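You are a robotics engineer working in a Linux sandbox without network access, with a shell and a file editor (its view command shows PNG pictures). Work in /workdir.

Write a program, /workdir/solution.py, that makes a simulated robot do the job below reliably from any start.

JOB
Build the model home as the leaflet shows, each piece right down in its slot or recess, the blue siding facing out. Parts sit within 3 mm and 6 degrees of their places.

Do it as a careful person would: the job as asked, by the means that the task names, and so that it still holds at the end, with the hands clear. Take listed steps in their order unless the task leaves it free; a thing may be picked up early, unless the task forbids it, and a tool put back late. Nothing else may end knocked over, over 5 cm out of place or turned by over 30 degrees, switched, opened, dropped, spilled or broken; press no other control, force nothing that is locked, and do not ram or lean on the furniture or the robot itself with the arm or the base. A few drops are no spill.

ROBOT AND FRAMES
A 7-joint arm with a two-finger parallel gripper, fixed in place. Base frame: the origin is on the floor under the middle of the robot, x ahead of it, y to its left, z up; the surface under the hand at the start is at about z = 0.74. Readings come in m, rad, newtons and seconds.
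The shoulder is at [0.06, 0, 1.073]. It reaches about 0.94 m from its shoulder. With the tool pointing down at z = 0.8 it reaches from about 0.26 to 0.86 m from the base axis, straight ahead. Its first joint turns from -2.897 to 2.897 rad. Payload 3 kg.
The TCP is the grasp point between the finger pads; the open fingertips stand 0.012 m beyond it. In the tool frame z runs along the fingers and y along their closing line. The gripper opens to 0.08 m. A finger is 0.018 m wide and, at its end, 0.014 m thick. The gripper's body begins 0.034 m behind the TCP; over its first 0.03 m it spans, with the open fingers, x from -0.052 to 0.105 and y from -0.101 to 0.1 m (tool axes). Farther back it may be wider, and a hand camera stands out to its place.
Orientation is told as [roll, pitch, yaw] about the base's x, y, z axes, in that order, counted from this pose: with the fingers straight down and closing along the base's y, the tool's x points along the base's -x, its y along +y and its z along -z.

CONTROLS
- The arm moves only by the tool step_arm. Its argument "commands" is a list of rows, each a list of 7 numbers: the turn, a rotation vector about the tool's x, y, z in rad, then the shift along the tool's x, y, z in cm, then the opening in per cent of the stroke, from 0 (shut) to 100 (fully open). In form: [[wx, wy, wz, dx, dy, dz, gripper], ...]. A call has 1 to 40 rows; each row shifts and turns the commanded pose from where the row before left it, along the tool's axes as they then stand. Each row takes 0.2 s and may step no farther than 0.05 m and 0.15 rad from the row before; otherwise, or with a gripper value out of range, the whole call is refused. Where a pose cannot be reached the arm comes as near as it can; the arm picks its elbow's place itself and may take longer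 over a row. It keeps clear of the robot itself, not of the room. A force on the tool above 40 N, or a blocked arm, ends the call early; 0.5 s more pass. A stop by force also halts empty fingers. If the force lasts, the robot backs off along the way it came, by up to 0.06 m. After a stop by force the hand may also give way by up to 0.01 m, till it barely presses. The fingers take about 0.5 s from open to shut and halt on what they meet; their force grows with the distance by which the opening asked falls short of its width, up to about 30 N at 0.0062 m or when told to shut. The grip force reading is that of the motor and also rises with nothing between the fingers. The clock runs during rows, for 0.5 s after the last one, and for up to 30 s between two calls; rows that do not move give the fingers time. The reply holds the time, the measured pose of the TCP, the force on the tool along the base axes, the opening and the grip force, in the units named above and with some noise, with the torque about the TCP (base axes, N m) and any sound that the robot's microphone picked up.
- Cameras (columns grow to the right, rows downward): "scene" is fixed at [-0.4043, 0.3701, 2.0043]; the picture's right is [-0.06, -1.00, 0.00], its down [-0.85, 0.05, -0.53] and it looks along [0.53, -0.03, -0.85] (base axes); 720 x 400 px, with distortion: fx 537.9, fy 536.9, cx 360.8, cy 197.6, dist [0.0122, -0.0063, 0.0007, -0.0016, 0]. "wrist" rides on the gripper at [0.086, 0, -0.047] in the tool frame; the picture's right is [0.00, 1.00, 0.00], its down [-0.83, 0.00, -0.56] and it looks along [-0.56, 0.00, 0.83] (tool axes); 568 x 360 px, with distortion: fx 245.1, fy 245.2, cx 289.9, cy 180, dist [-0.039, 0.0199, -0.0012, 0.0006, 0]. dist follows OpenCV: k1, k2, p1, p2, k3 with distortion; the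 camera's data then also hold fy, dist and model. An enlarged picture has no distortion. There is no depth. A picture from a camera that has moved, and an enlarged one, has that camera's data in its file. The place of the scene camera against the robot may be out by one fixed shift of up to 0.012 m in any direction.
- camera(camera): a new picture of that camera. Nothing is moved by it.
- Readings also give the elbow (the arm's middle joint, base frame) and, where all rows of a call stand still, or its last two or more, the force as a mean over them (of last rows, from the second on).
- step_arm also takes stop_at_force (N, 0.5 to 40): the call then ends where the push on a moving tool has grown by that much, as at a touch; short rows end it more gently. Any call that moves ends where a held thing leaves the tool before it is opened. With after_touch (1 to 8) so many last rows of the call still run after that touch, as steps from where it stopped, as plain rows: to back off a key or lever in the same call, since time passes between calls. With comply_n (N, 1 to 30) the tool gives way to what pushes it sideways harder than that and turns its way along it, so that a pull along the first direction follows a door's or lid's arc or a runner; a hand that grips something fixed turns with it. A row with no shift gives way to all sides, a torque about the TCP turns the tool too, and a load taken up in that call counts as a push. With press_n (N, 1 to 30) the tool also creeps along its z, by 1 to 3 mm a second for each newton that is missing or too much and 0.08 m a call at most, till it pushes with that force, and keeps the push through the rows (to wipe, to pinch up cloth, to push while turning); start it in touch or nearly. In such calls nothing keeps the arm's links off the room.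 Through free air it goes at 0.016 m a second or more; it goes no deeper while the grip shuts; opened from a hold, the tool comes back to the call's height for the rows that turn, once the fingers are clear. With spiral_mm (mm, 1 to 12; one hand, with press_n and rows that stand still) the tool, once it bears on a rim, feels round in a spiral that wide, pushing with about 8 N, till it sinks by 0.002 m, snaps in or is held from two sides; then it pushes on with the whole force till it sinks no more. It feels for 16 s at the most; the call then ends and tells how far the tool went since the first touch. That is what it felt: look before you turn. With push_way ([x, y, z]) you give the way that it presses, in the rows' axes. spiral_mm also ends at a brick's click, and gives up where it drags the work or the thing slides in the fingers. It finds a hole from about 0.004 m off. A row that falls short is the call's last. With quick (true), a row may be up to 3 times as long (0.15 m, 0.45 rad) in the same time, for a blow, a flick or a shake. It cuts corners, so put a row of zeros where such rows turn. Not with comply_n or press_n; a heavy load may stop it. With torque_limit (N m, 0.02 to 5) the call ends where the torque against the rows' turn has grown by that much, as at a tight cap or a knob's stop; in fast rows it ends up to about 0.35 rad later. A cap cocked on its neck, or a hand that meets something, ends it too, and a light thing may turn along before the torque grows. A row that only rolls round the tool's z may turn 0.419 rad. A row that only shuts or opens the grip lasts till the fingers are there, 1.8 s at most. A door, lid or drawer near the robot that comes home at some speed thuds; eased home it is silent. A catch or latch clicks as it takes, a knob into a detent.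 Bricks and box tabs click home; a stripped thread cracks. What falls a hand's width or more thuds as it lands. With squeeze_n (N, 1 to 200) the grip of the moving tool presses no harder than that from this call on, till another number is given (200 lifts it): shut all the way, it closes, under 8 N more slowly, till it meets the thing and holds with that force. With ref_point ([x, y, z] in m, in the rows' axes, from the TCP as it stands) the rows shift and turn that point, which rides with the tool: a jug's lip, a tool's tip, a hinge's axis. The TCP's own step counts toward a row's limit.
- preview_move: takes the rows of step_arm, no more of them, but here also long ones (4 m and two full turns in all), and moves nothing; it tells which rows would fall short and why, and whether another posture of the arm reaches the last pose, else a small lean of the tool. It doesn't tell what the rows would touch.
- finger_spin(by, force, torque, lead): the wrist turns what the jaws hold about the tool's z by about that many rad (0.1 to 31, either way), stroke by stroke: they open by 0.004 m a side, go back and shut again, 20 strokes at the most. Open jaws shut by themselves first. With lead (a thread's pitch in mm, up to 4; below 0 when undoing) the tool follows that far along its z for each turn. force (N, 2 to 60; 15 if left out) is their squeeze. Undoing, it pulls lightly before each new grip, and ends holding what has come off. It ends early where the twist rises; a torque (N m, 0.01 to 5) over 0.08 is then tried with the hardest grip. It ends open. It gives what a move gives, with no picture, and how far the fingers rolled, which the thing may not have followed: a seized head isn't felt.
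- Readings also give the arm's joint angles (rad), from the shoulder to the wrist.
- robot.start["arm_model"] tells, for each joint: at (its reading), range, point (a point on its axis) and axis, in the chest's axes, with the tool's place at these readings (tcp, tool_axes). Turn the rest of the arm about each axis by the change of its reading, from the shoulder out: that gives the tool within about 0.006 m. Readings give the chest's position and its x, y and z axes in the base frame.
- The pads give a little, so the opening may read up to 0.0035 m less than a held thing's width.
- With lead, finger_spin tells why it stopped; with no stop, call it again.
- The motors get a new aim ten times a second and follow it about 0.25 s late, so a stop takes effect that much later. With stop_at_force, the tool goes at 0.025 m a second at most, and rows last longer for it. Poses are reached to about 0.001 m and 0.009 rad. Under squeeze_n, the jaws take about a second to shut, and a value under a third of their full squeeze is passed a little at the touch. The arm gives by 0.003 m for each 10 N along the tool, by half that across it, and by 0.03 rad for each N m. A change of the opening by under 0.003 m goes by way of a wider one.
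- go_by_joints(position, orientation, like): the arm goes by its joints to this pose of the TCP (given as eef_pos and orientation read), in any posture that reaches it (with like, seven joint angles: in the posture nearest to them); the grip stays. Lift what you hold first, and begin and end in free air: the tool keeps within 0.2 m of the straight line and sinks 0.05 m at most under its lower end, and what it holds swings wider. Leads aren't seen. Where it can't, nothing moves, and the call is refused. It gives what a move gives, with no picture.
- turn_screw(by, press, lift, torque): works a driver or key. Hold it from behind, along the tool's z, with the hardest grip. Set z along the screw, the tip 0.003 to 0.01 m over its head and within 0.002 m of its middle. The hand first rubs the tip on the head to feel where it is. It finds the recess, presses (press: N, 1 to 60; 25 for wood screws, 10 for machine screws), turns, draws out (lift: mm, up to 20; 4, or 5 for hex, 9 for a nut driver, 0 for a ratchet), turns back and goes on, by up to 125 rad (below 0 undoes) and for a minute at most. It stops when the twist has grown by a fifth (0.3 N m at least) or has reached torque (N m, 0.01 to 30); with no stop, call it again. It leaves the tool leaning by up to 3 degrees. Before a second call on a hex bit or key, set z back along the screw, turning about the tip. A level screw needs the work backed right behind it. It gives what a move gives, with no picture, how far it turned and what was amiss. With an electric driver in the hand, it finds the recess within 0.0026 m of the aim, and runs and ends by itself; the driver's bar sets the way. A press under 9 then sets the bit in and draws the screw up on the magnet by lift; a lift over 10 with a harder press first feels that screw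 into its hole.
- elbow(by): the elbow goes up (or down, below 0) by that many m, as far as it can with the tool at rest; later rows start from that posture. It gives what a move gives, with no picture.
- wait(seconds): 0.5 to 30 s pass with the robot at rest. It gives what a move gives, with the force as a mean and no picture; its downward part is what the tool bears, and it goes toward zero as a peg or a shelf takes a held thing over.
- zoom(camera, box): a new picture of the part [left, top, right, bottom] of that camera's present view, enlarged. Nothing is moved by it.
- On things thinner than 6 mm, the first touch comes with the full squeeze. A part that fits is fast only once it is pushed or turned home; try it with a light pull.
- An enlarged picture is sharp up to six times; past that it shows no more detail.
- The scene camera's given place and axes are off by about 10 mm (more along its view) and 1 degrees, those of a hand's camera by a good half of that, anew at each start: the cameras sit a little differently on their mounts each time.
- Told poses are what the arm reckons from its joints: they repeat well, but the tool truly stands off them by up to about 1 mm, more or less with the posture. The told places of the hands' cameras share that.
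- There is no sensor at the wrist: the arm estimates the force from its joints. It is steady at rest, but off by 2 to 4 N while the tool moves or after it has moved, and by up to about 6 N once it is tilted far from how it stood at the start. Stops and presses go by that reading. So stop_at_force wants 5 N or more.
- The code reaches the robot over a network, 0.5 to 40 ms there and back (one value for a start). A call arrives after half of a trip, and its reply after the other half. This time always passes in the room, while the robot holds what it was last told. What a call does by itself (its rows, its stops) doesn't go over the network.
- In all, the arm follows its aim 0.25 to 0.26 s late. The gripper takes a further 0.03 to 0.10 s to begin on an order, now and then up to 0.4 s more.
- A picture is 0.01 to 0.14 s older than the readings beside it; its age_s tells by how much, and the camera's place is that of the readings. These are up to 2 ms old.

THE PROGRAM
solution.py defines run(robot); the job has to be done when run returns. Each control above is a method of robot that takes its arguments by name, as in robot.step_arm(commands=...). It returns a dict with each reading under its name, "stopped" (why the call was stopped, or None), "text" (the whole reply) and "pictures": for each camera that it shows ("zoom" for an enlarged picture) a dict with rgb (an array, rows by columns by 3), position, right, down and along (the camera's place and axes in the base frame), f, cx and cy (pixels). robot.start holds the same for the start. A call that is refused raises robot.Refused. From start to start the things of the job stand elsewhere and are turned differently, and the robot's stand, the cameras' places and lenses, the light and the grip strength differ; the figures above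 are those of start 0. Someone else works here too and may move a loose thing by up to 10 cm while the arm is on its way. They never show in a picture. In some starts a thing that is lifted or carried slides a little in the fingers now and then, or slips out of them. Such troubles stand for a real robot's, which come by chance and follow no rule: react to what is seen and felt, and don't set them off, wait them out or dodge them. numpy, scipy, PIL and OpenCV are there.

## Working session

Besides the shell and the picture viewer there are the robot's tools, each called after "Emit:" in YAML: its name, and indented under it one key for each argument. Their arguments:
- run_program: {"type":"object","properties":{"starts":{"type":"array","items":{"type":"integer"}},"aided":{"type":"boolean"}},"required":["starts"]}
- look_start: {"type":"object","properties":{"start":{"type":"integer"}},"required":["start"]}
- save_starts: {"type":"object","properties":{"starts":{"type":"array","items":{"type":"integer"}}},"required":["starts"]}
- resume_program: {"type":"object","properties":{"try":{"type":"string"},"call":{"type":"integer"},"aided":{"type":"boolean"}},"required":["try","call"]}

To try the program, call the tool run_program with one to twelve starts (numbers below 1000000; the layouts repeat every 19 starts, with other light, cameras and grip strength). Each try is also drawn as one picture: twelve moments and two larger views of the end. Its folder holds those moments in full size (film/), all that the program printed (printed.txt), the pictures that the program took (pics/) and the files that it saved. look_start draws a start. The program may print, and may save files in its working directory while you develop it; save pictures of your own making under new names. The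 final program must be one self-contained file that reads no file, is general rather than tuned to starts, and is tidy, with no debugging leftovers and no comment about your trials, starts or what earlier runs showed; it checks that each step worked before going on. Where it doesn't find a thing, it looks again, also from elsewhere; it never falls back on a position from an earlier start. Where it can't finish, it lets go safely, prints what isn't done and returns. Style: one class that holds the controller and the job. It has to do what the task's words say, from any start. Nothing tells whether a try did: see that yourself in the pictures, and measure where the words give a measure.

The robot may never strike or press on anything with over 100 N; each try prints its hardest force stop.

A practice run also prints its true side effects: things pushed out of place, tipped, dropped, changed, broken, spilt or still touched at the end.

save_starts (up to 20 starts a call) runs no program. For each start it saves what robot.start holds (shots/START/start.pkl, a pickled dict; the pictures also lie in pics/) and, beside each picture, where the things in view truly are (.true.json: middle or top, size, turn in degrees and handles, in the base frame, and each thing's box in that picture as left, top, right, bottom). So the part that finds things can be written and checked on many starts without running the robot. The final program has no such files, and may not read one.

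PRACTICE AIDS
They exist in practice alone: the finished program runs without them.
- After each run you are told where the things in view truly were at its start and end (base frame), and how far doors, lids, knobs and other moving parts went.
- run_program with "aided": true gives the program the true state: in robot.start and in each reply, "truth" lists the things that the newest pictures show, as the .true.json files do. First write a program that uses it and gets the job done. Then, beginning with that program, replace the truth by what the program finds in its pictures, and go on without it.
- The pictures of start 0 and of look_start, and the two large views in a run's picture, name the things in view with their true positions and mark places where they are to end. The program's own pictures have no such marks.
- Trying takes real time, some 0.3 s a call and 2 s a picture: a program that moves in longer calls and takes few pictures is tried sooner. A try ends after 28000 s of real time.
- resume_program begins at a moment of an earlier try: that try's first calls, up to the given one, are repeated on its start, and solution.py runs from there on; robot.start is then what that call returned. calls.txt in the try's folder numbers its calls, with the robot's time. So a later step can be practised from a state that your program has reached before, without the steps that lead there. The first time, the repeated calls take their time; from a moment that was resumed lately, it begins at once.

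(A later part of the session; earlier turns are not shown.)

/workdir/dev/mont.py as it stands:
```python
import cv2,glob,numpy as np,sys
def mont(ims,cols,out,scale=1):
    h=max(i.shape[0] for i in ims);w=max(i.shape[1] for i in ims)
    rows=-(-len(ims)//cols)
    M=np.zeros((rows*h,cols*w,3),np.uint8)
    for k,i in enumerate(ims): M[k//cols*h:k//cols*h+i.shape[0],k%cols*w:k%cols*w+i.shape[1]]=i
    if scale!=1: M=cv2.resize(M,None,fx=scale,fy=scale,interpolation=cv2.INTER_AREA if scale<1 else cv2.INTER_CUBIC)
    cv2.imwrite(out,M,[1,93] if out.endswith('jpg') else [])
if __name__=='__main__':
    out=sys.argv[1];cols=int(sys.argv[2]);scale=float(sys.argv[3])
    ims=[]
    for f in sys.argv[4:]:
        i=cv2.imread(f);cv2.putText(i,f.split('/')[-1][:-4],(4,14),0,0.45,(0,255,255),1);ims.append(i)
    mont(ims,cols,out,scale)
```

Emit:
run_program:
  starts: [186,187,188,189,190,191,192,193,194,195,196,197]
  aided: false

```text
start 186: the program ran to its end; ended at 976 s after 635 calls; force stops 0; side effects: none; picture: runs/026_start186/film.png
truly, at the start (base frame, m): model plot middle [0.63, -0.042, 0.754], turned -93.0 degrees; model door wall middle [0.608, 0.187, 0.78], turned -10.0 degrees; model window wall middle [0.615, 0.228, 0.78], turned -10.0 degrees; model end wall middle [0.555, 0.324, 0.78], turned -10.0 degrees; model end wall middle [0.703, 0.298, 0.78], turned -10.0 degrees; model partition middle [0.548, 0.282, 0.78], turned -10.0 degrees; model partition middle [0.696, 0.257, 0.78], turned -10.0 degrees; model kitchen counter middle [0.611, -0.393, 0.756], turned -156.0 degrees; model sofa middle [0.478, -0.179, 0.752], turned -165.0 degrees; model bathtub middle [0.518, -0.433, 0.749], turned -173.0 degrees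; model bed middle [0.528, -0.362, 0.753], turned 49.0 degrees; model porch middle [0.529, -0.279, 0.758], turned -174.0 degrees; model steps middle [0.698, -0.267, 0.748], turned -177.0 degrees; model tree middle [0.773, -0.028, 0.769], turned -31.0 degrees; model tree middle [0.77, -0.147, 0.769], turned 19.0 degrees; model roof middle [0.81, -0.388, 0.763], turned 159.0 degrees
truly, at the end (base frame, m): model plot middle [0.63, -0.042, 0.754], turned -93.0 degrees; model door wall middle [0.598, -0.04, 0.791], turned -93.0 degrees; model window wall middle [0.712, -0.046, 0.791], turned 87.0 degrees; model end wall middle [0.662, 0.094, 0.791], turned 177.0 degrees; model partition middle [0.654, -0.056, 0.791], turned -3.0 degrees; model kitchen counter middle [0.7, 0.045, 0.78], turned -93.0 degrees; model sofa middle [0.692, -0.023, 0.776], turned -93.0 degrees; model porch middle [0.576, 0.006, 0.768], turned 87.0 degrees; model tree middle [0.565, 0.087, 0.779], turned 114.0 degrees; model tree middle [0.554, -0.113, 0.779], turned -77.0 degrees; model roof middle [0.651, -0.118, 0.84], turned -93.0 degrees; wall holder middle [0.619, 0.249, 0.748], turned -100.0 degrees
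bed: the arm was stopped on its way (the held thing left the tool; the commanded pose is now the measured one)
The model home is built.

start 187: the program ran to its end; ended at 909 s after 612 calls; force stops 0; side effects: none; picture: runs/026_start187/film.png
truly, at the start (base frame, m): model plot middle [0.353, 0.449, 0.754], turned -132.0 degrees; model door wall middle [0.176, 0.599, 0.78], turned 48.0 degrees; model window wall middle [0.145, 0.628, 0.78], turned 48.0 degrees; model end wall middle [0.032, 0.629, 0.78], turned 48.0 degrees; model end wall middle [0.133, 0.74, 0.78], turned 48.0 degrees; model partition middle [0.063, 0.601, 0.78], turned 48.0 degrees; model partition middle [0.164, 0.711, 0.78], turned 48.0 degrees; model kitchen counter middle [0.547, 0.129, 0.756], turned -82.0 degrees; model sofa middle [0.614, 0.224, 0.752], turned 54.0 degrees; model bathtub middle [0.608, 0.392, 0.749], turned 98.0 degrees; model bed middle [0.518, 0.066, 0.753], turned -131.0 degrees; model porch middle [0.468, 0.33, 0.758], turned 164.0 degrees; model tree middle [0.403, 0.276, 0.769], turned 154.0 degrees; model tree middle [0.479, 0.166, 0.769], turned -121.0 degrees; model roof middle [0.775, 0.255, 0.763], turned 49.0 degrees; model leaflet middle [0.632, 0.599, 0.873], turned -39.0 degrees
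truly, at the end (base frame, m): model plot middle [0.352, 0.446, 0.754], turned -132.0 degrees; model door wall middle [0.329, 0.468, 0.791], turned -132.0 degrees; model window wall middle [0.413, 0.392, 0.791], turned 48.0 degrees; model end wall middle [0.463, 0.531, 0.791], turned 138.0 degrees; model end wall middle [0.279, 0.328, 0.791], turned -42.0 degrees; model kitchen counter middle [0.461, 0.469, 0.78], turned -132.0 degrees; model sofa middle [0.413, 0.422, 0.776], turned -132.0 degrees; model porch middle [0.341, 0.518, 0.768], turned -132.0 degrees; model steps middle [0.322, 0.534, 0.758], turned -132.0 degrees; model tree middle [0.249, 0.439, 0.779], turned -29.0 degrees; model tree middle [0.383, 0.587, 0.779], turned -77.0 degrees; model roof middle [0.321, 0.375, 0.84], turned 48.0 degrees; wall holder middle [0.129, 0.642, 0.748], turned -42.0 degrees; model leaflet middle [0.632, 0.599, 0.873], turned -39.0 degrees
The model home is built.

start 188: the program ran to its end; ended at 961 s after 620 calls; force stops 0; side effects: mh tree0 on the floor; picture: runs/026_start188/film.png
truly, at the start (base frame, m): model plot middle [0.353, 0.37, 0.754], turned -42.0 degrees; model door wall middle [0.143, 0.504, 0.78], turned 35.0 degrees; model window wall middle [0.119, 0.538, 0.78], turned 35.0 degrees; model end wall middle [0.009, 0.563, 0.78], turned 35.0 degrees; model end wall middle [0.132, 0.65, 0.78], turned 35.0 degrees; model partition middle [0.034, 0.529, 0.78], turned 35.0 degrees; model partition middle [0.156, 0.615, 0.78], turned 35.0 degrees; model kitchen counter middle [0.558, 0.076, 0.756], turned 176.0 degrees; model sofa middle [0.28, 0.215, 0.752], turned -93.0 degrees; model bathtub middle [0.588, 0.306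, 0.749], turned 137.0 degrees; model bed middle [0.429, 0.133, 0.753], turned -104.0 degrees; model porch middle [0.628, 0.117, 0.758], turned 109.0 degrees; model steps middle [0.546, 0.234, 0.748], turned -7.0 degrees; model tree middle [0.23, 0.255, 0.769], turned -2.0 degrees; model tree middle [0.494, 0.013, 0.769], turned -39.0 degrees; model roof middle [0.723, 0.353, 0.763], turned 72.0 degrees
truly, at the end (base frame, m): model plot middle [0.353, 0.37, 0.754], turned -42.0 degrees; model door wall middle [0.332, 0.346, 0.791], turned -42.0 degrees; model window wall middle [0.408, 0.431, 0.791], turned 138.0 degrees; model end wall middle [0.267, 0.48, 0.791], turned -132.0 degrees; model end wall middle [0.472, 0.298, 0.791], turned 48.0 degrees; model partition middle [0.379, 0.38, 0.791], turned 48.0 degrees; model kitchen counter middle [0.33, 0.478, 0.78], turned -42.0 degrees; model sofa middle [0.377, 0.43, 0.776], turned -42.0 degrees; model porch middle [0.281, 0.358, 0.768], turned -42.0 degrees; model steps middle [0.265, 0.339, 0.758], turned -42.0 degrees; model tree middle [0.049, 0.415, 0.011], turned -15.0 degrees; model tree middle [0.494, 0.013, 0.769], turned -39.0 degrees; model roof middle [0.425, 0.339, 0.84], turned 138.0 degrees; wall holder middle [0.107, 0.555, 0.748], turned -55.0 degrees; model leaflet middle [0.488, 0.58, 0.873], turned -44.0 degrees
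tree: it slipped out of the fingers
Stopped: the tree was not found
Not in place: tree, tree

start 189: the program ran to its end; ended at 864 s after 564 calls; force stops 0; side effects: none; picture: runs/026_start189/film.png
truly, at the start (base frame, m): model plot middle [0.677, -0.064, 0.754], turned -90.0 degrees; model door wall middle [0.649, 0.141, 0.78], turned -1.0 degrees; model window wall middle [0.65, 0.183, 0.78], turned -1.0 degrees; model end wall middle [0.577, 0.268, 0.78], turned -1.0 degrees; model end wall middle [0.727, 0.265, 0.78], turned -1.0 degrees; model partition middle [0.576, 0.226, 0.78], turned -1.0 degrees; model partition middle [0.726, 0.223, 0.78], turned -1.0 degrees; model kitchen counter middle [0.526, -0.225, 0.756], turned 51.0 degrees; model sofa middle [0.528, -0.071, 0.752], turned -108.0 degrees; model bathtub middle [0.604, -0.342, 0.749], turned -5.0 degrees; model bed middle [0.579, -0.499, 0.753], turned -168.0 degrees; model porch middle [0.495, -0.359, 0.758], turned -171.0 degrees; model steps middle [0.555, -0.442, 0.748], turned -21.0 degrees; model tree middle [0.733, -0.409, 0.769], turned -179.0 degrees; model tree middle [0.649, -0.273, 0.769], turned 2.0 degrees; model roof middle [0.836, -0.41, 0.763], turned -2.0 degrees
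truly, at the end (base frame, m): model plot middle [0.676, -0.065, 0.754], turned -90.0 degrees; model door wall middle [0.644, -0.065, 0.791], turned -90.0 degrees; model window wall middle [0.758, -0.064, 0.791], turned 90.0 degrees; model end wall middle [0.701, 0.072, 0.791], turned -180.0 degrees; model end wall middle [0.701, -0.202, 0.791], turned 0.0 degrees; model partition middle [0.701, -0.078, 0.791], turned 0.0 degrees; model kitchen counter middle [0.741, 0.025, 0.78], turned -90.0 degrees; model sofa middle [0.737, -0.043, 0.776], turned -90.0 degrees; model porch middle [0.619, -0.02, 0.768], turned -90.0 degrees; model steps middle [0.594, -0.02, 0.758], turned -90.0 degrees; model tree middle [0.604, -0.14, 0.779], turned 166.0 degrees; model tree middle [0.604, 0.06, 0.779], turned -140.0 degrees; model roof middle [0.702, -0.139, 0.84], turned 90.0 degrees; model leaflet middle [0.98, -0.094, 0.873], turned -93.0 degrees; wall holder middle [0.651, 0.204, 0.748], turned -91.0 degrees
The model home is built.

start 190: the program ran to its end; ended at 1097 s after 711 calls; force stops 0; side effects: none; picture: runs/026_start190/film.png
truly, at the start (base frame, m): model plot middle [0.399, 0.366, 0.754], turned 143.0 degrees; model door wall middle [0.2, 0.527, 0.78], turned 44.0 degrees; model window wall middle [0.171, 0.557, 0.78], turned 44.0 degrees; model end wall middle [0.059, 0.566, 0.78], turned 44.0 degrees; model end wall middle [0.167, 0.67, 0.78], turned 44.0 degrees; model partition middle [0.088, 0.536, 0.78], turned 44.0 degrees; model partition middle [0.197, 0.64, 0.78], turned 44.0 degrees; model kitchen counter middle [0.534, 0.021, 0.756], turned 136.0 degrees; model sofa middle [0.728, 0.085, 0.752], turned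 101.0 degrees; model bathtub middle [0.385, 0.14, 0.749], turned -25.0 degrees; model bed middle [0.558, 0.123, 0.753], turned 102.0 degrees; model porch middle [0.614, 0.188, 0.758], turned 54.0 degrees; model steps middle [0.628, -0.111, 0.748], turned 169.0 degrees; model tree middle [0.201, 0.25, 0.769], turned 25.0 degrees; model tree middle [0.466, 0.126, 0.769], turned 95.0 degrees; model roof middle [0.771, 0.251, 0.763], turned -97.0 degrees
truly, at the end (base frame, m): model plot middle [0.404, 0.361, 0.754], turned 144.0 degrees; model door wall middle [0.423, 0.387, 0.791], turned 144.0 degrees; model window wall middle [0.355, 0.295, 0.791], turned -36.0 degrees; model end wall middle [0.499, 0.26, 0.791], turned 54.0 degrees; model end wall middle [0.279, 0.422, 0.791], turned -126.0 degrees; model partition middle [0.378, 0.349, 0.791], turned 54.0 degrees; model kitchen counter middle [0.438, 0.255, 0.78], turned 144.0 degrees; model sofa middle [0.385, 0.299, 0.776], turned 144.0 degrees; model porch middle [0.474, 0.38, 0.768], turned 143.0 degrees; model tree middle [0.547, 0.345, 0.779], turned 4.0 degrees; model tree middle [0.386, 0.463, 0.779], turned -176.0 degrees; model roof middle [0.328, 0.386, 0.84], turned -37.0 degrees; model leaflet middle [0.543, 0.576, 0.873], turned -43.0 degrees; wall holder middle [0.157, 0.573, 0.748], turned -46.0 degrees
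sofa: the arm was stopped on its way (the held thing left the tool; the commanded pose is now the measured one)
sofa: the fingers missed it
bed: the arm was stopped on its way (the held thing left the tool; the commanded pose is now the measured one)
The model home is built.

start 191: the program ran to its end; ended at 1042 s after 647 calls; force stops 0; side effects: none; picture: runs/026_start191/film.png
truly, at the start (base frame, m): model plot middle [0.407, 0.48, 0.754], turned -43.0 degrees; model door wall middle [0.247, 0.675, 0.78], turned 48.0 degrees; model window wall middle [0.216, 0.703, 0.78], turned 48.0 degrees; model end wall middle [0.103, 0.704, 0.78], turned 48.0 degrees; model end wall middle [0.204, 0.815, 0.78], turned 48.0 degrees; model partition middle [0.134, 0.676, 0.78], turned 48.0 degrees; model partition middle [0.235, 0.787, 0.78], turned 48.0 degrees; model kitchen counter middle [0.493, 0.214, 0.756], turned 8.0 degrees; model sofa middle [0.572, 0.338, 0.752], turned -39.0 degrees; model bathtub middle [0.541, 0.188, 0.749], turned 137.0 degrees; model bed middle [0.718, 0.166, 0.753], turned -140.0 degrees; model porch middle [0.59, 0.15, 0.758], turned -114.0 degrees; model steps middle [0.691, 0.359, 0.748], turned 51.0 degrees; model tree middle [0.479, 0.664, 0.769], turned -65.0 degrees; model tree middle [0.513, 0.573, 0.769], turned -151.0 degrees; model roof middle [0.816, 0.295, 0.763], turned 27.0 degrees
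truly, at the end (base frame, m): model plot middle [0.41, 0.471, 0.754], turned -42.0 degrees; model door wall middle [0.389, 0.448, 0.791], turned -42.0 degrees; model window wall middle [0.465, 0.532, 0.791], turned 138.0 degrees; model end wall middle [0.325, 0.582, 0.791], turned -132.0 degrees; model kitchen counter middle [0.387, 0.581, 0.78], turned -42.0 degrees; model sofa middle [0.435, 0.531, 0.776], turned -42.0 degrees; model porch middle [0.339, 0.46, 0.768], turned -42.0 degrees; model steps middle [0.322, 0.441, 0.758], turned -42.0 degrees; model tree middle [0.27, 0.502, 0.779], turned -85.0 degrees; model tree middle [0.417, 0.368, 0.779], turned -117.0 degrees; model roof middle [0.482, 0.441, 0.84], turned 138.0 degrees
The model home is built.

start 192: the program ran to its end; ended at 1171 s after 747 calls; force stops 0; side effects: none; picture: runs/026_start192/film.png
truly, at the start (base frame, m): model plot middle [0.476, 0.431, 0.754], turned -45.0 degrees; model door wall middle [0.277, 0.59, 0.78], turned 51.0 degrees; model window wall middle [0.245, 0.617, 0.78], turned 51.0 degrees; model end wall middle [0.132, 0.612, 0.78], turned 51.0 degrees; model end wall middle [0.227, 0.728, 0.78], turned 51.0 degrees; model partition middle [0.165, 0.585, 0.78], turned 51.0 degrees; model partition middle [0.26, 0.702, 0.78], turned 51.0 degrees; model kitchen counter middle [0.6, 0.219, 0.756], turned -14.0 degrees; model sofa middle [0.492, 0.17, 0.752], turned -31.0 degrees; model bathtub middle [0.67, 0.19, 0.749], turned 77.0 degrees; model bed middle [0.717, -0.052, 0.753], turned -135.0 degrees; model porch middle [0.728, 0.06, 0.758], turned 172.0 degrees; model steps middle [0.612, 0.063, 0.748], turned -135.0 degrees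; model tree middle [0.581, 0.118, 0.769], turned -62.0 degrees; model tree middle [0.598, 0.501, 0.769], turned -18.0 degrees; model roof middle [0.845, 0.246, 0.763], turned 81.0 degrees
truly, at the end (base frame, m): model plot middle [0.476, 0.429, 0.754], turned -45.0 degrees; model door wall middle [0.454, 0.407, 0.791], turned -45.0 degrees; model window wall middle [0.534, 0.487, 0.791], turned 135.0 degrees; model end wall middle [0.397, 0.544, 0.791], turned -135.0 degrees; model partition middle [0.503, 0.438, 0.791], turned 45.0 degrees; model kitchen counter middle [0.458, 0.54, 0.78], turned -45.0 degrees; model sofa middle [0.504, 0.488, 0.776], turned -45.0 degrees; model porch middle [0.404, 0.421, 0.768], turned -45.0 degrees; model tree middle [0.479, 0.325, 0.779], turned 8.0 degrees; model roof middle [0.547, 0.396, 0.84], turned 135.0 degrees; model leaflet middle [0.654, 0.667, 0.873], turned -41.0 degrees
partition: it met something above its place
tree: the arm was stopped on its way (the held thing left the tool; the commanded pose is now the measured one)
The model home is built.

start 193: the program ran to its end; ended at 1364 s after 834 calls; force stops 0; side effects: none; picture: runs/026_start193/film.png
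truly, at the start (base frame, m): model plot middle [0.451, 0.337, 0.754], turned -44.0 degrees; model door wall middle [0.3, 0.512, 0.78], turned 38.0 degrees; model window wall middle [0.274, 0.545, 0.78], turned 38.0 degrees; model end wall middle [0.163, 0.566, 0.78], turned 38.0 degrees; model end wall middle [0.282, 0.658, 0.78], turned 38.0 degrees; model partition middle [0.189, 0.533, 0.78], turned 38.0 degrees; model partition middle [0.308, 0.624, 0.78], turned 38.0 degrees; model kitchen counter middle [0.706, 0.009, 0.756], turned 143.0 degrees; model sofa middle [0.597, -0.031, 0.752], turned -90.0 degrees; model bathtub middle [0.26, 0.29, 0.749], turned -98.0 degrees; model bed middle [0.674, -0.165, 0.753], turned 39.0 degrees; model porch middle [0.589, 0.416, 0.758], turned -15.0 degrees; model steps middle [0.451, 0.127, 0.748], turned -107.0 degrees; model tree middle [0.772, -0.019, 0.769], turned -122.0 degrees; model tree middle [0.511, 0.008, 0.769], turned -20.0 degrees; model roof middle [0.755, 0.187, 0.763], turned -89.0 degrees
truly, at the end (base frame, m): model plot middle [0.45, 0.332, 0.754], turned -44.0 degrees; model door wall middle [0.428, 0.31, 0.791], turned -44.0 degrees; model window wall middle [0.508, 0.391, 0.791], turned 136.0 degrees; model end wall middle [0.37, 0.446, 0.791], turned -134.0 degrees; model partition middle [0.477, 0.341, 0.791], turned 46.0 degrees; model kitchen counter middle [0.432, 0.442, 0.78], turned -45.0 degrees; model sofa middle [0.477, 0.391, 0.776], turned -44.0 degrees; model porch middle [0.379, 0.324, 0.768], turned -45.0 degrees; model tree middle [0.453, 0.228, 0.779], turned -160.0 degrees; model roof middle [0.522, 0.297, 0.84], turned -44.0 degrees
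partition: the hand met something
partition: it has moved
tree: it has moved
The model home is built.

start 194: the program ran to its end; ended at 893 s after 603 calls; force stops 0; side effects: none; picture: runs/026_start194/film.png
truly, at the start (base frame, m): model plot middle [0.395, 0.424, 0.754], turned 145.0 degrees; model door wall middle [0.181, 0.529, 0.78], turned 40.0 degrees; model window wall middle [0.155, 0.561, 0.78], turned 40.0 degrees; model end wall middle [0.043, 0.578, 0.78], turned 40.0 degrees; model end wall middle [0.159, 0.673, 0.78], turned 40.0 degrees; model partition middle [0.07, 0.545, 0.78], turned 40.0 degrees; model partition middle [0.185, 0.641, 0.78], turned 40.0 degrees; model kitchen counter middle [0.516, 0.196, 0.756], turned 61.0 degrees; model sofa middle [0.542, 0.092, 0.752], turned 149.0 degrees; model bathtub middle [0.606, -0.049, 0.749], turned -85.0 degrees; model bed middle [0.462, 0.129, 0.753], turned 92.0 degrees; model porch middle [0.625, 0.079, 0.758], turned -134.0 degrees; model steps middle [0.568, 0.16, 0.748], turned -109.0 degrees; model tree middle [0.295, 0.268, 0.769], turned -29.0 degrees; model tree middle [0.594, 0.013, 0.769], turned -74.0 degrees; model roof middle [0.677, 0.208, 0.763], turned -42.0 degrees
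truly, at the end (base frame, m): model plot middle [0.394, 0.422, 0.754], turned 145.0 degrees; model door wall middle [0.412, 0.448, 0.791], turned 145.0 degrees; model window wall middle [0.347, 0.355, 0.791], turned -35.0 degrees; model end wall middle [0.492, 0.323, 0.791], turned 55.0 degrees; model partition middle [0.369, 0.409, 0.791], turned 55.0 degrees; model kitchen counter middle [0.431, 0.317, 0.78], turned 146.0 degrees; model sofa middle [0.377, 0.36, 0.776], turned 145.0 degrees; model porch middle [0.463, 0.443, 0.768], turned 145.0 degrees; model steps middle [0.478, 0.464, 0.758], turned 145.0 degrees; model tree middle [0.538, 0.41, 0.779], turned 102.0 degrees; model tree middle [0.373, 0.524, 0.779], turned -28.0 degrees; model roof middle [0.318, 0.445, 0.84], turned -35.0 degrees; model leaflet middle [0.621, 0.579, 0.873], turned -38.0 degrees; wall holder middle [0.141, 0.577, 0.748], turned -50.0 degrees
steps: it has moved
The model home is built.

start 195: the program ran to its end; ended at 938 s after 620 calls; force stops 0; side effects: none; picture: runs/026_start195/film.png
truly, at the start (base frame, m): model plot middle [0.41, 0.528, 0.754], turned -141.0 degrees; model door wall middle [0.223, 0.646, 0.78], turned 32.0 degrees; model window wall middle [0.201, 0.682, 0.78], turned 32.0 degrees; model end wall middle [0.092, 0.713, 0.78], turned 32.0 degrees; model end wall middle [0.219, 0.793, 0.78], turned 32.0 degrees; model partition middle [0.115, 0.677, 0.78], turned 32.0 degrees; model partition middle [0.242, 0.757, 0.78], turned 32.0 degrees; model kitchen counter middle [0.555, 0.383, 0.756], turned 29.0 degrees; model sofa middle [0.464, 0.265, 0.752], turned 43.0 degrees; model bathtub middle [0.591, 0.156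, 0.749], turned 64.0 degrees; model bed middle [0.522, 0.308, 0.753], turned -145.0 degrees; model porch middle [0.723, 0.498, 0.758], turned -78.0 degrees; model steps middle [0.458, 0.344, 0.748], turned 161.0 degrees; model tree middle [0.644, 0.251, 0.769], turned 57.0 degrees; model tree middle [0.644, 0.484, 0.769], turned -163.0 degrees; model roof middle [0.775, 0.329, 0.763], turned -24.0 degrees
truly, at the end (base frame, m): model plot middle [0.41, 0.528, 0.754], turned -141.0 degrees; model door wall middle [0.39, 0.553, 0.791], turned -141.0 degrees; model window wall middle [0.461, 0.464, 0.791], turned 39.0 degrees; model end wall middle [0.533, 0.594, 0.791], turned 129.0 degrees; model end wall middle [0.318, 0.423, 0.791], turned -51.0 degrees; model kitchen counter middle [0.522, 0.533, 0.78], turned -141.0 degrees; model sofa middle [0.465, 0.494, 0.776], turned -141.0 degrees; model porch middle [0.41, 0.601, 0.768], turned 39.0 degrees; model steps middle [0.394, 0.621, 0.758], turned -141.0 degrees; model tree middle [0.463, 0.663, 0.779], turned 85.0 degrees; model tree middle [0.307, 0.538, 0.779], turned 11.0 degrees; model roof middle [0.367, 0.462, 0.84], turned 39.0 degrees; wall holder middle [0.189, 0.699, 0.748], turned -58.0 degrees; model leaflet middle [0.597, 0.78, 0.873], turned -52.0 degrees
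sofa: it has moved
The model home is built.

start 196: the program ran to its end; ended at 830 s after 559 calls; force stops 0; side effects: none; picture: runs/026_start196/film.png
truly, at the start (base frame, m): model plot middle [0.443, 0.475, 0.754], turned -45.0 degrees; model door wall middle [0.279, 0.625, 0.78], turned 49.0 degrees; model window wall middle [0.247, 0.653, 0.78], turned 49.0 degrees; model end wall middle [0.135, 0.652, 0.78], turned 49.0 degrees; model end wall middle [0.234, 0.765, 0.78], turned 49.0 degrees; model partition middle [0.166, 0.624, 0.78], turned 49.0 degrees; model partition middle [0.266, 0.737, 0.78], turned 49.0 degrees; model kitchen counter middle [0.255, 0.453, 0.756], turned 98.0 degrees; model sofa middle [0.71, 0.203, 0.752], turned -172.0 degrees; model bathtub middle [0.71, 0.395, 0.749], turned 87.0 degrees; model bed middle [0.644, 0.027, 0.753], turned 107.0 degrees; model porch middle [0.416, 0.298, 0.758], turned 145.0 degrees; model steps middle [0.645, 0.251, 0.748], turned -73.0 degrees; model tree middle [0.587, 0.258, 0.769], turned -69.0 degrees; model tree middle [0.449, 0.235, 0.769], turned 141.0 degrees; model roof middle [0.885, 0.252, 0.763], turned -166.0 degrees
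truly, at the end (base frame, m): model plot middle [0.443, 0.475, 0.754], turned -45.0 degrees; model door wall middle [0.421, 0.453, 0.791], turned -45.0 degrees; model window wall middle [0.501, 0.534, 0.791], turned 135.0 degrees; model end wall middle [0.364, 0.59, 0.791], turned -135.0 degrees; model partition middle [0.47, 0.484, 0.791], turned 45.0 degrees; model kitchen counter middle [0.426, 0.585, 0.78], turned -45.0 degrees; model sofa middle [0.471, 0.534, 0.776], turned -44.0 degrees; model porch middle [0.372, 0.467, 0.768], turned -45.0 degrees; model tree middle [0.446, 0.371, 0.779], turned 23.0 degrees; model tree middle [0.304, 0.512, 0.779], turned -150.0 degrees; model roof middle [0.514, 0.441, 0.84], turned 136.0 degrees; model leaflet middle [0.606, 0.749, 0.873], turned -42.0 degrees; wall holder middle [0.232, 0.667, 0.748], turned -41.0 degrees
The model home is built.

start 197: the program ran to its end; ended at 1235 s after 792 calls; force stops 0; side effects: none; picture: runs/026_start197/film.png
truly, at the start (base frame, m): model plot middle [0.518, 0.442, 0.754], turned -41.0 degrees; model door wall middle [0.319, 0.626, 0.78], turned 52.0 degrees; model window wall middle [0.286, 0.652, 0.78], turned 52.0 degrees; model end wall middle [0.173, 0.644, 0.78], turned 52.0 degrees; model end wall middle [0.265, 0.762, 0.78], turned 52.0 degrees; model partition middle [0.207, 0.618, 0.78], turned 52.0 degrees; model partition middle [0.299, 0.737, 0.78], turned 52.0 degrees; model kitchen counter middle [0.693, 0.102, 0.756], turned -81.0 degrees; model sofa middle [0.433, 0.319, 0.752], turned -74.0 degrees; model bathtub middle [0.618, 0.575, 0.749], turned -17.0 degrees; model bed middle [0.673, 0.262, 0.753], turned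 -167.0 degrees; model porch middle [0.741, 0.489, 0.758], turned 149.0 degrees; model steps middle [0.596, 0.241, 0.748], turned -62.0 degrees; model tree middle [0.36, 0.367, 0.769], turned -98.0 degrees; model tree middle [0.715, 0.32, 0.769], turned -13.0 degrees; model roof middle [0.89, 0.268, 0.763], turned -6.0 degrees
truly, at the end (base frame, m): model plot middle [0.518, 0.442, 0.754], turned -41.0 degrees; model door wall middle [0.497, 0.418, 0.791], turned -41.0 degrees; model window wall middle [0.572, 0.504, 0.791], turned 139.0 degrees; model end wall middle [0.432, 0.551, 0.791], turned -131.0 degrees; model partition middle [0.545, 0.452, 0.791], turned 49.0 degrees; model kitchen counter middle [0.494, 0.55, 0.78], turned -41.0 degrees; model sofa middle [0.542, 0.502, 0.776], turned -41.0 degrees; model porch middle [0.448, 0.429, 0.768], turned 139.0 degrees; model tree middle [0.377, 0.47, 0.779], turned -70.0 degrees; model tree middle [0.527, 0.339, 0.779], turned 151.0 degrees; model roof middle [0.591, 0.412, 0.84], turned -41.0 degrees
kitchen counter: it slipped out of the fingers
kitchen counter: the arm was stopped on its way (the held thing left the tool; the commanded pose is now the measured one)
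steps: it slipped out of the fingers
tree: the arm was stopped on its way (the held thing left the tool; the commanded pose is now the measured one)
The model home is built.
```

```bash
cd /workdir; export OMP_NUM_THREADS=1; cat dev/pics.py; awk '{print}' runs/026_start188/calls.txt | sed -n '500,560p' | cut -c1-110 | awk '{printf "%s %s %s|", $1,$2,$4}'; echo; ls runs/026_start188/pics/*zoom.png | wc -l; grep -c zoom runs/026_start188/calls.txt; grep zoom runs/026_start188/calls.txt | awk '{printf "%d:%s ", NR-1, $1}' | tr ' ' '\n' | sed -n '155,200p' | tr '\n' ' '
```

```text
import sys,glob,cv2,os
sys.path.insert(0,'/workdir/dev')
from mont import mont
d=glob.glob(f'/workdir/runs/{sys.argv[1]}*')[0]
fs=sorted(glob.glob(d+'/pics/*_zoom.png'),key=lambda f:int(os.path.basename(f).split('_')[0]))
a,b=int(sys.argv[2]),int(sys.argv[3]) or None
ims=[]
for i,f in list(enumerate(fs))[a:b]:
    im=cv2.imread(f);cv2.putText(im,f'{i}:'+os.path.basename(f)[:-9],(4,28),0,1,(0,255,255),2);ims.append(im)
print(len(fs));mont(ims,8,sys.argv[4] if len(sys.argv)>4 else '/workdir/dev/a.jpg',.42)
500 759.3 step_arm|501 761.2 step_arm|502 762.5 go_by_joints|503 764.6 go_by_joints|504 767.0 go_by_joints|505 768.2 step_arm|506 768.2 zoom|507 768.3 zoom|508 769.4 step_arm|509 772.9 step_arm|510 772.9 zoom|511 773.1 zoom|512 774.7 step_arm|513 777.3 step_arm|514 784.2 step_arm|515 786.4 step_arm|516 787.3 step_arm|517 788.4 step_arm|518 790.1 step_arm|519 791.3 step_arm|520 792.7 go_by_joints|521 792.7 zoom|522 795.5 go_by_joints|523 795.5 zoom|524 795.9 zoom|525 798.8 go_by_joints|526 798.8 zoom|527 800.6 go_by_joints|528 802.3 go_by_joints|529 804.2 step_arm|530 804.2 zoom|531 806.9 go_by_joints|532 808.3 go_by_joints|533 809.2 step_arm|534 809.2 zoom|535 810.2 step_arm|536 813.1 step_arm|537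 814.2 step_arm|538 814.3 zoom|539 816.0 step_arm|540 817.2 step_arm|541 819.6 go_by_joints|542 820.4 step_arm|543 823.7 go_by_joints|544 823.7 zoom|545 826.5 go_by_joints|546 826.6 zoom|547 832.0 go_by_joints|548 832.0 zoom|549 834.7 go_by_joints|550 834.7 zoom|551 837.7 go_by_joints|552 837.8 zoom|553 842.4 go_by_joints|554 842.4 zoom|555 845.3 go_by_joints|556 845.3 zoom|557 849.5 go_by_joints|558 849.5 zoom|559 852.4 go_by_joints|560 852.4 zoom|
204
204
154:492 155:495 156:499 157:506 158:507 159:510 160:511 161:521 162:523 163:524 164:526 165:530 166:534 167:538 168:544 169:546 170:548 171:550 172:552 173:554 174:556 175:558 176:560 177:563 178:566 179:568 180:570 181:572 182:574 183:576 184:578 185:580 186:583 187:585 188:591 189:592 190:594 191:595 192:597 193:598 194:600 195:601 196:603 197:604 198:607 199:609 
```

```bash
cd /workdir; export OMP_NUM_THREADS=1; python3 dev/pics.py 026_start188 164 180; for s in 192 193; do echo $s; grep -E 'stop|met' runs/026_start$s/calls.txt | head -3; done; sed -n 1,3p runs/026_start192/calls.txt
```

```text
204
192
193
1 0.9 s step_arm
2 2.2 s step_arm
3 3.6 s go_by_joints
```

View /workdir/dev/a.jpg

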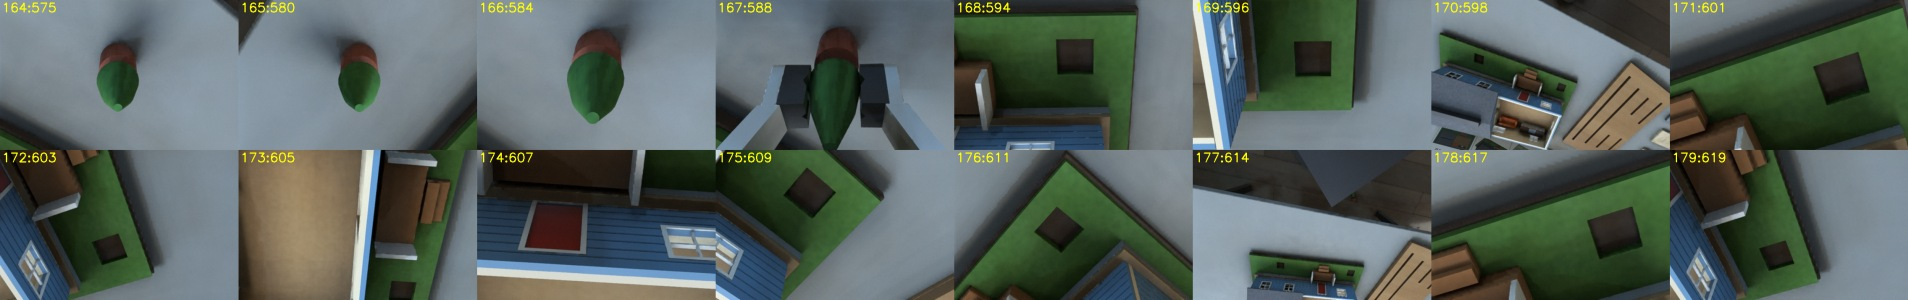

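```bash
cd /workdir; export OMP_NUM_THREADS=1; sed -i 's/mont(ims,8,/mont(ims,10,/; s/,\.42)$/,.3)/' dev/pics.py; python3 dev/pics.py 026_start192 58 98 /workdir/dev/a.jpg; python3 dev/pics.py 026_start193 58 118 /workdir/dev/b.jpg
```

```text
225
276
```

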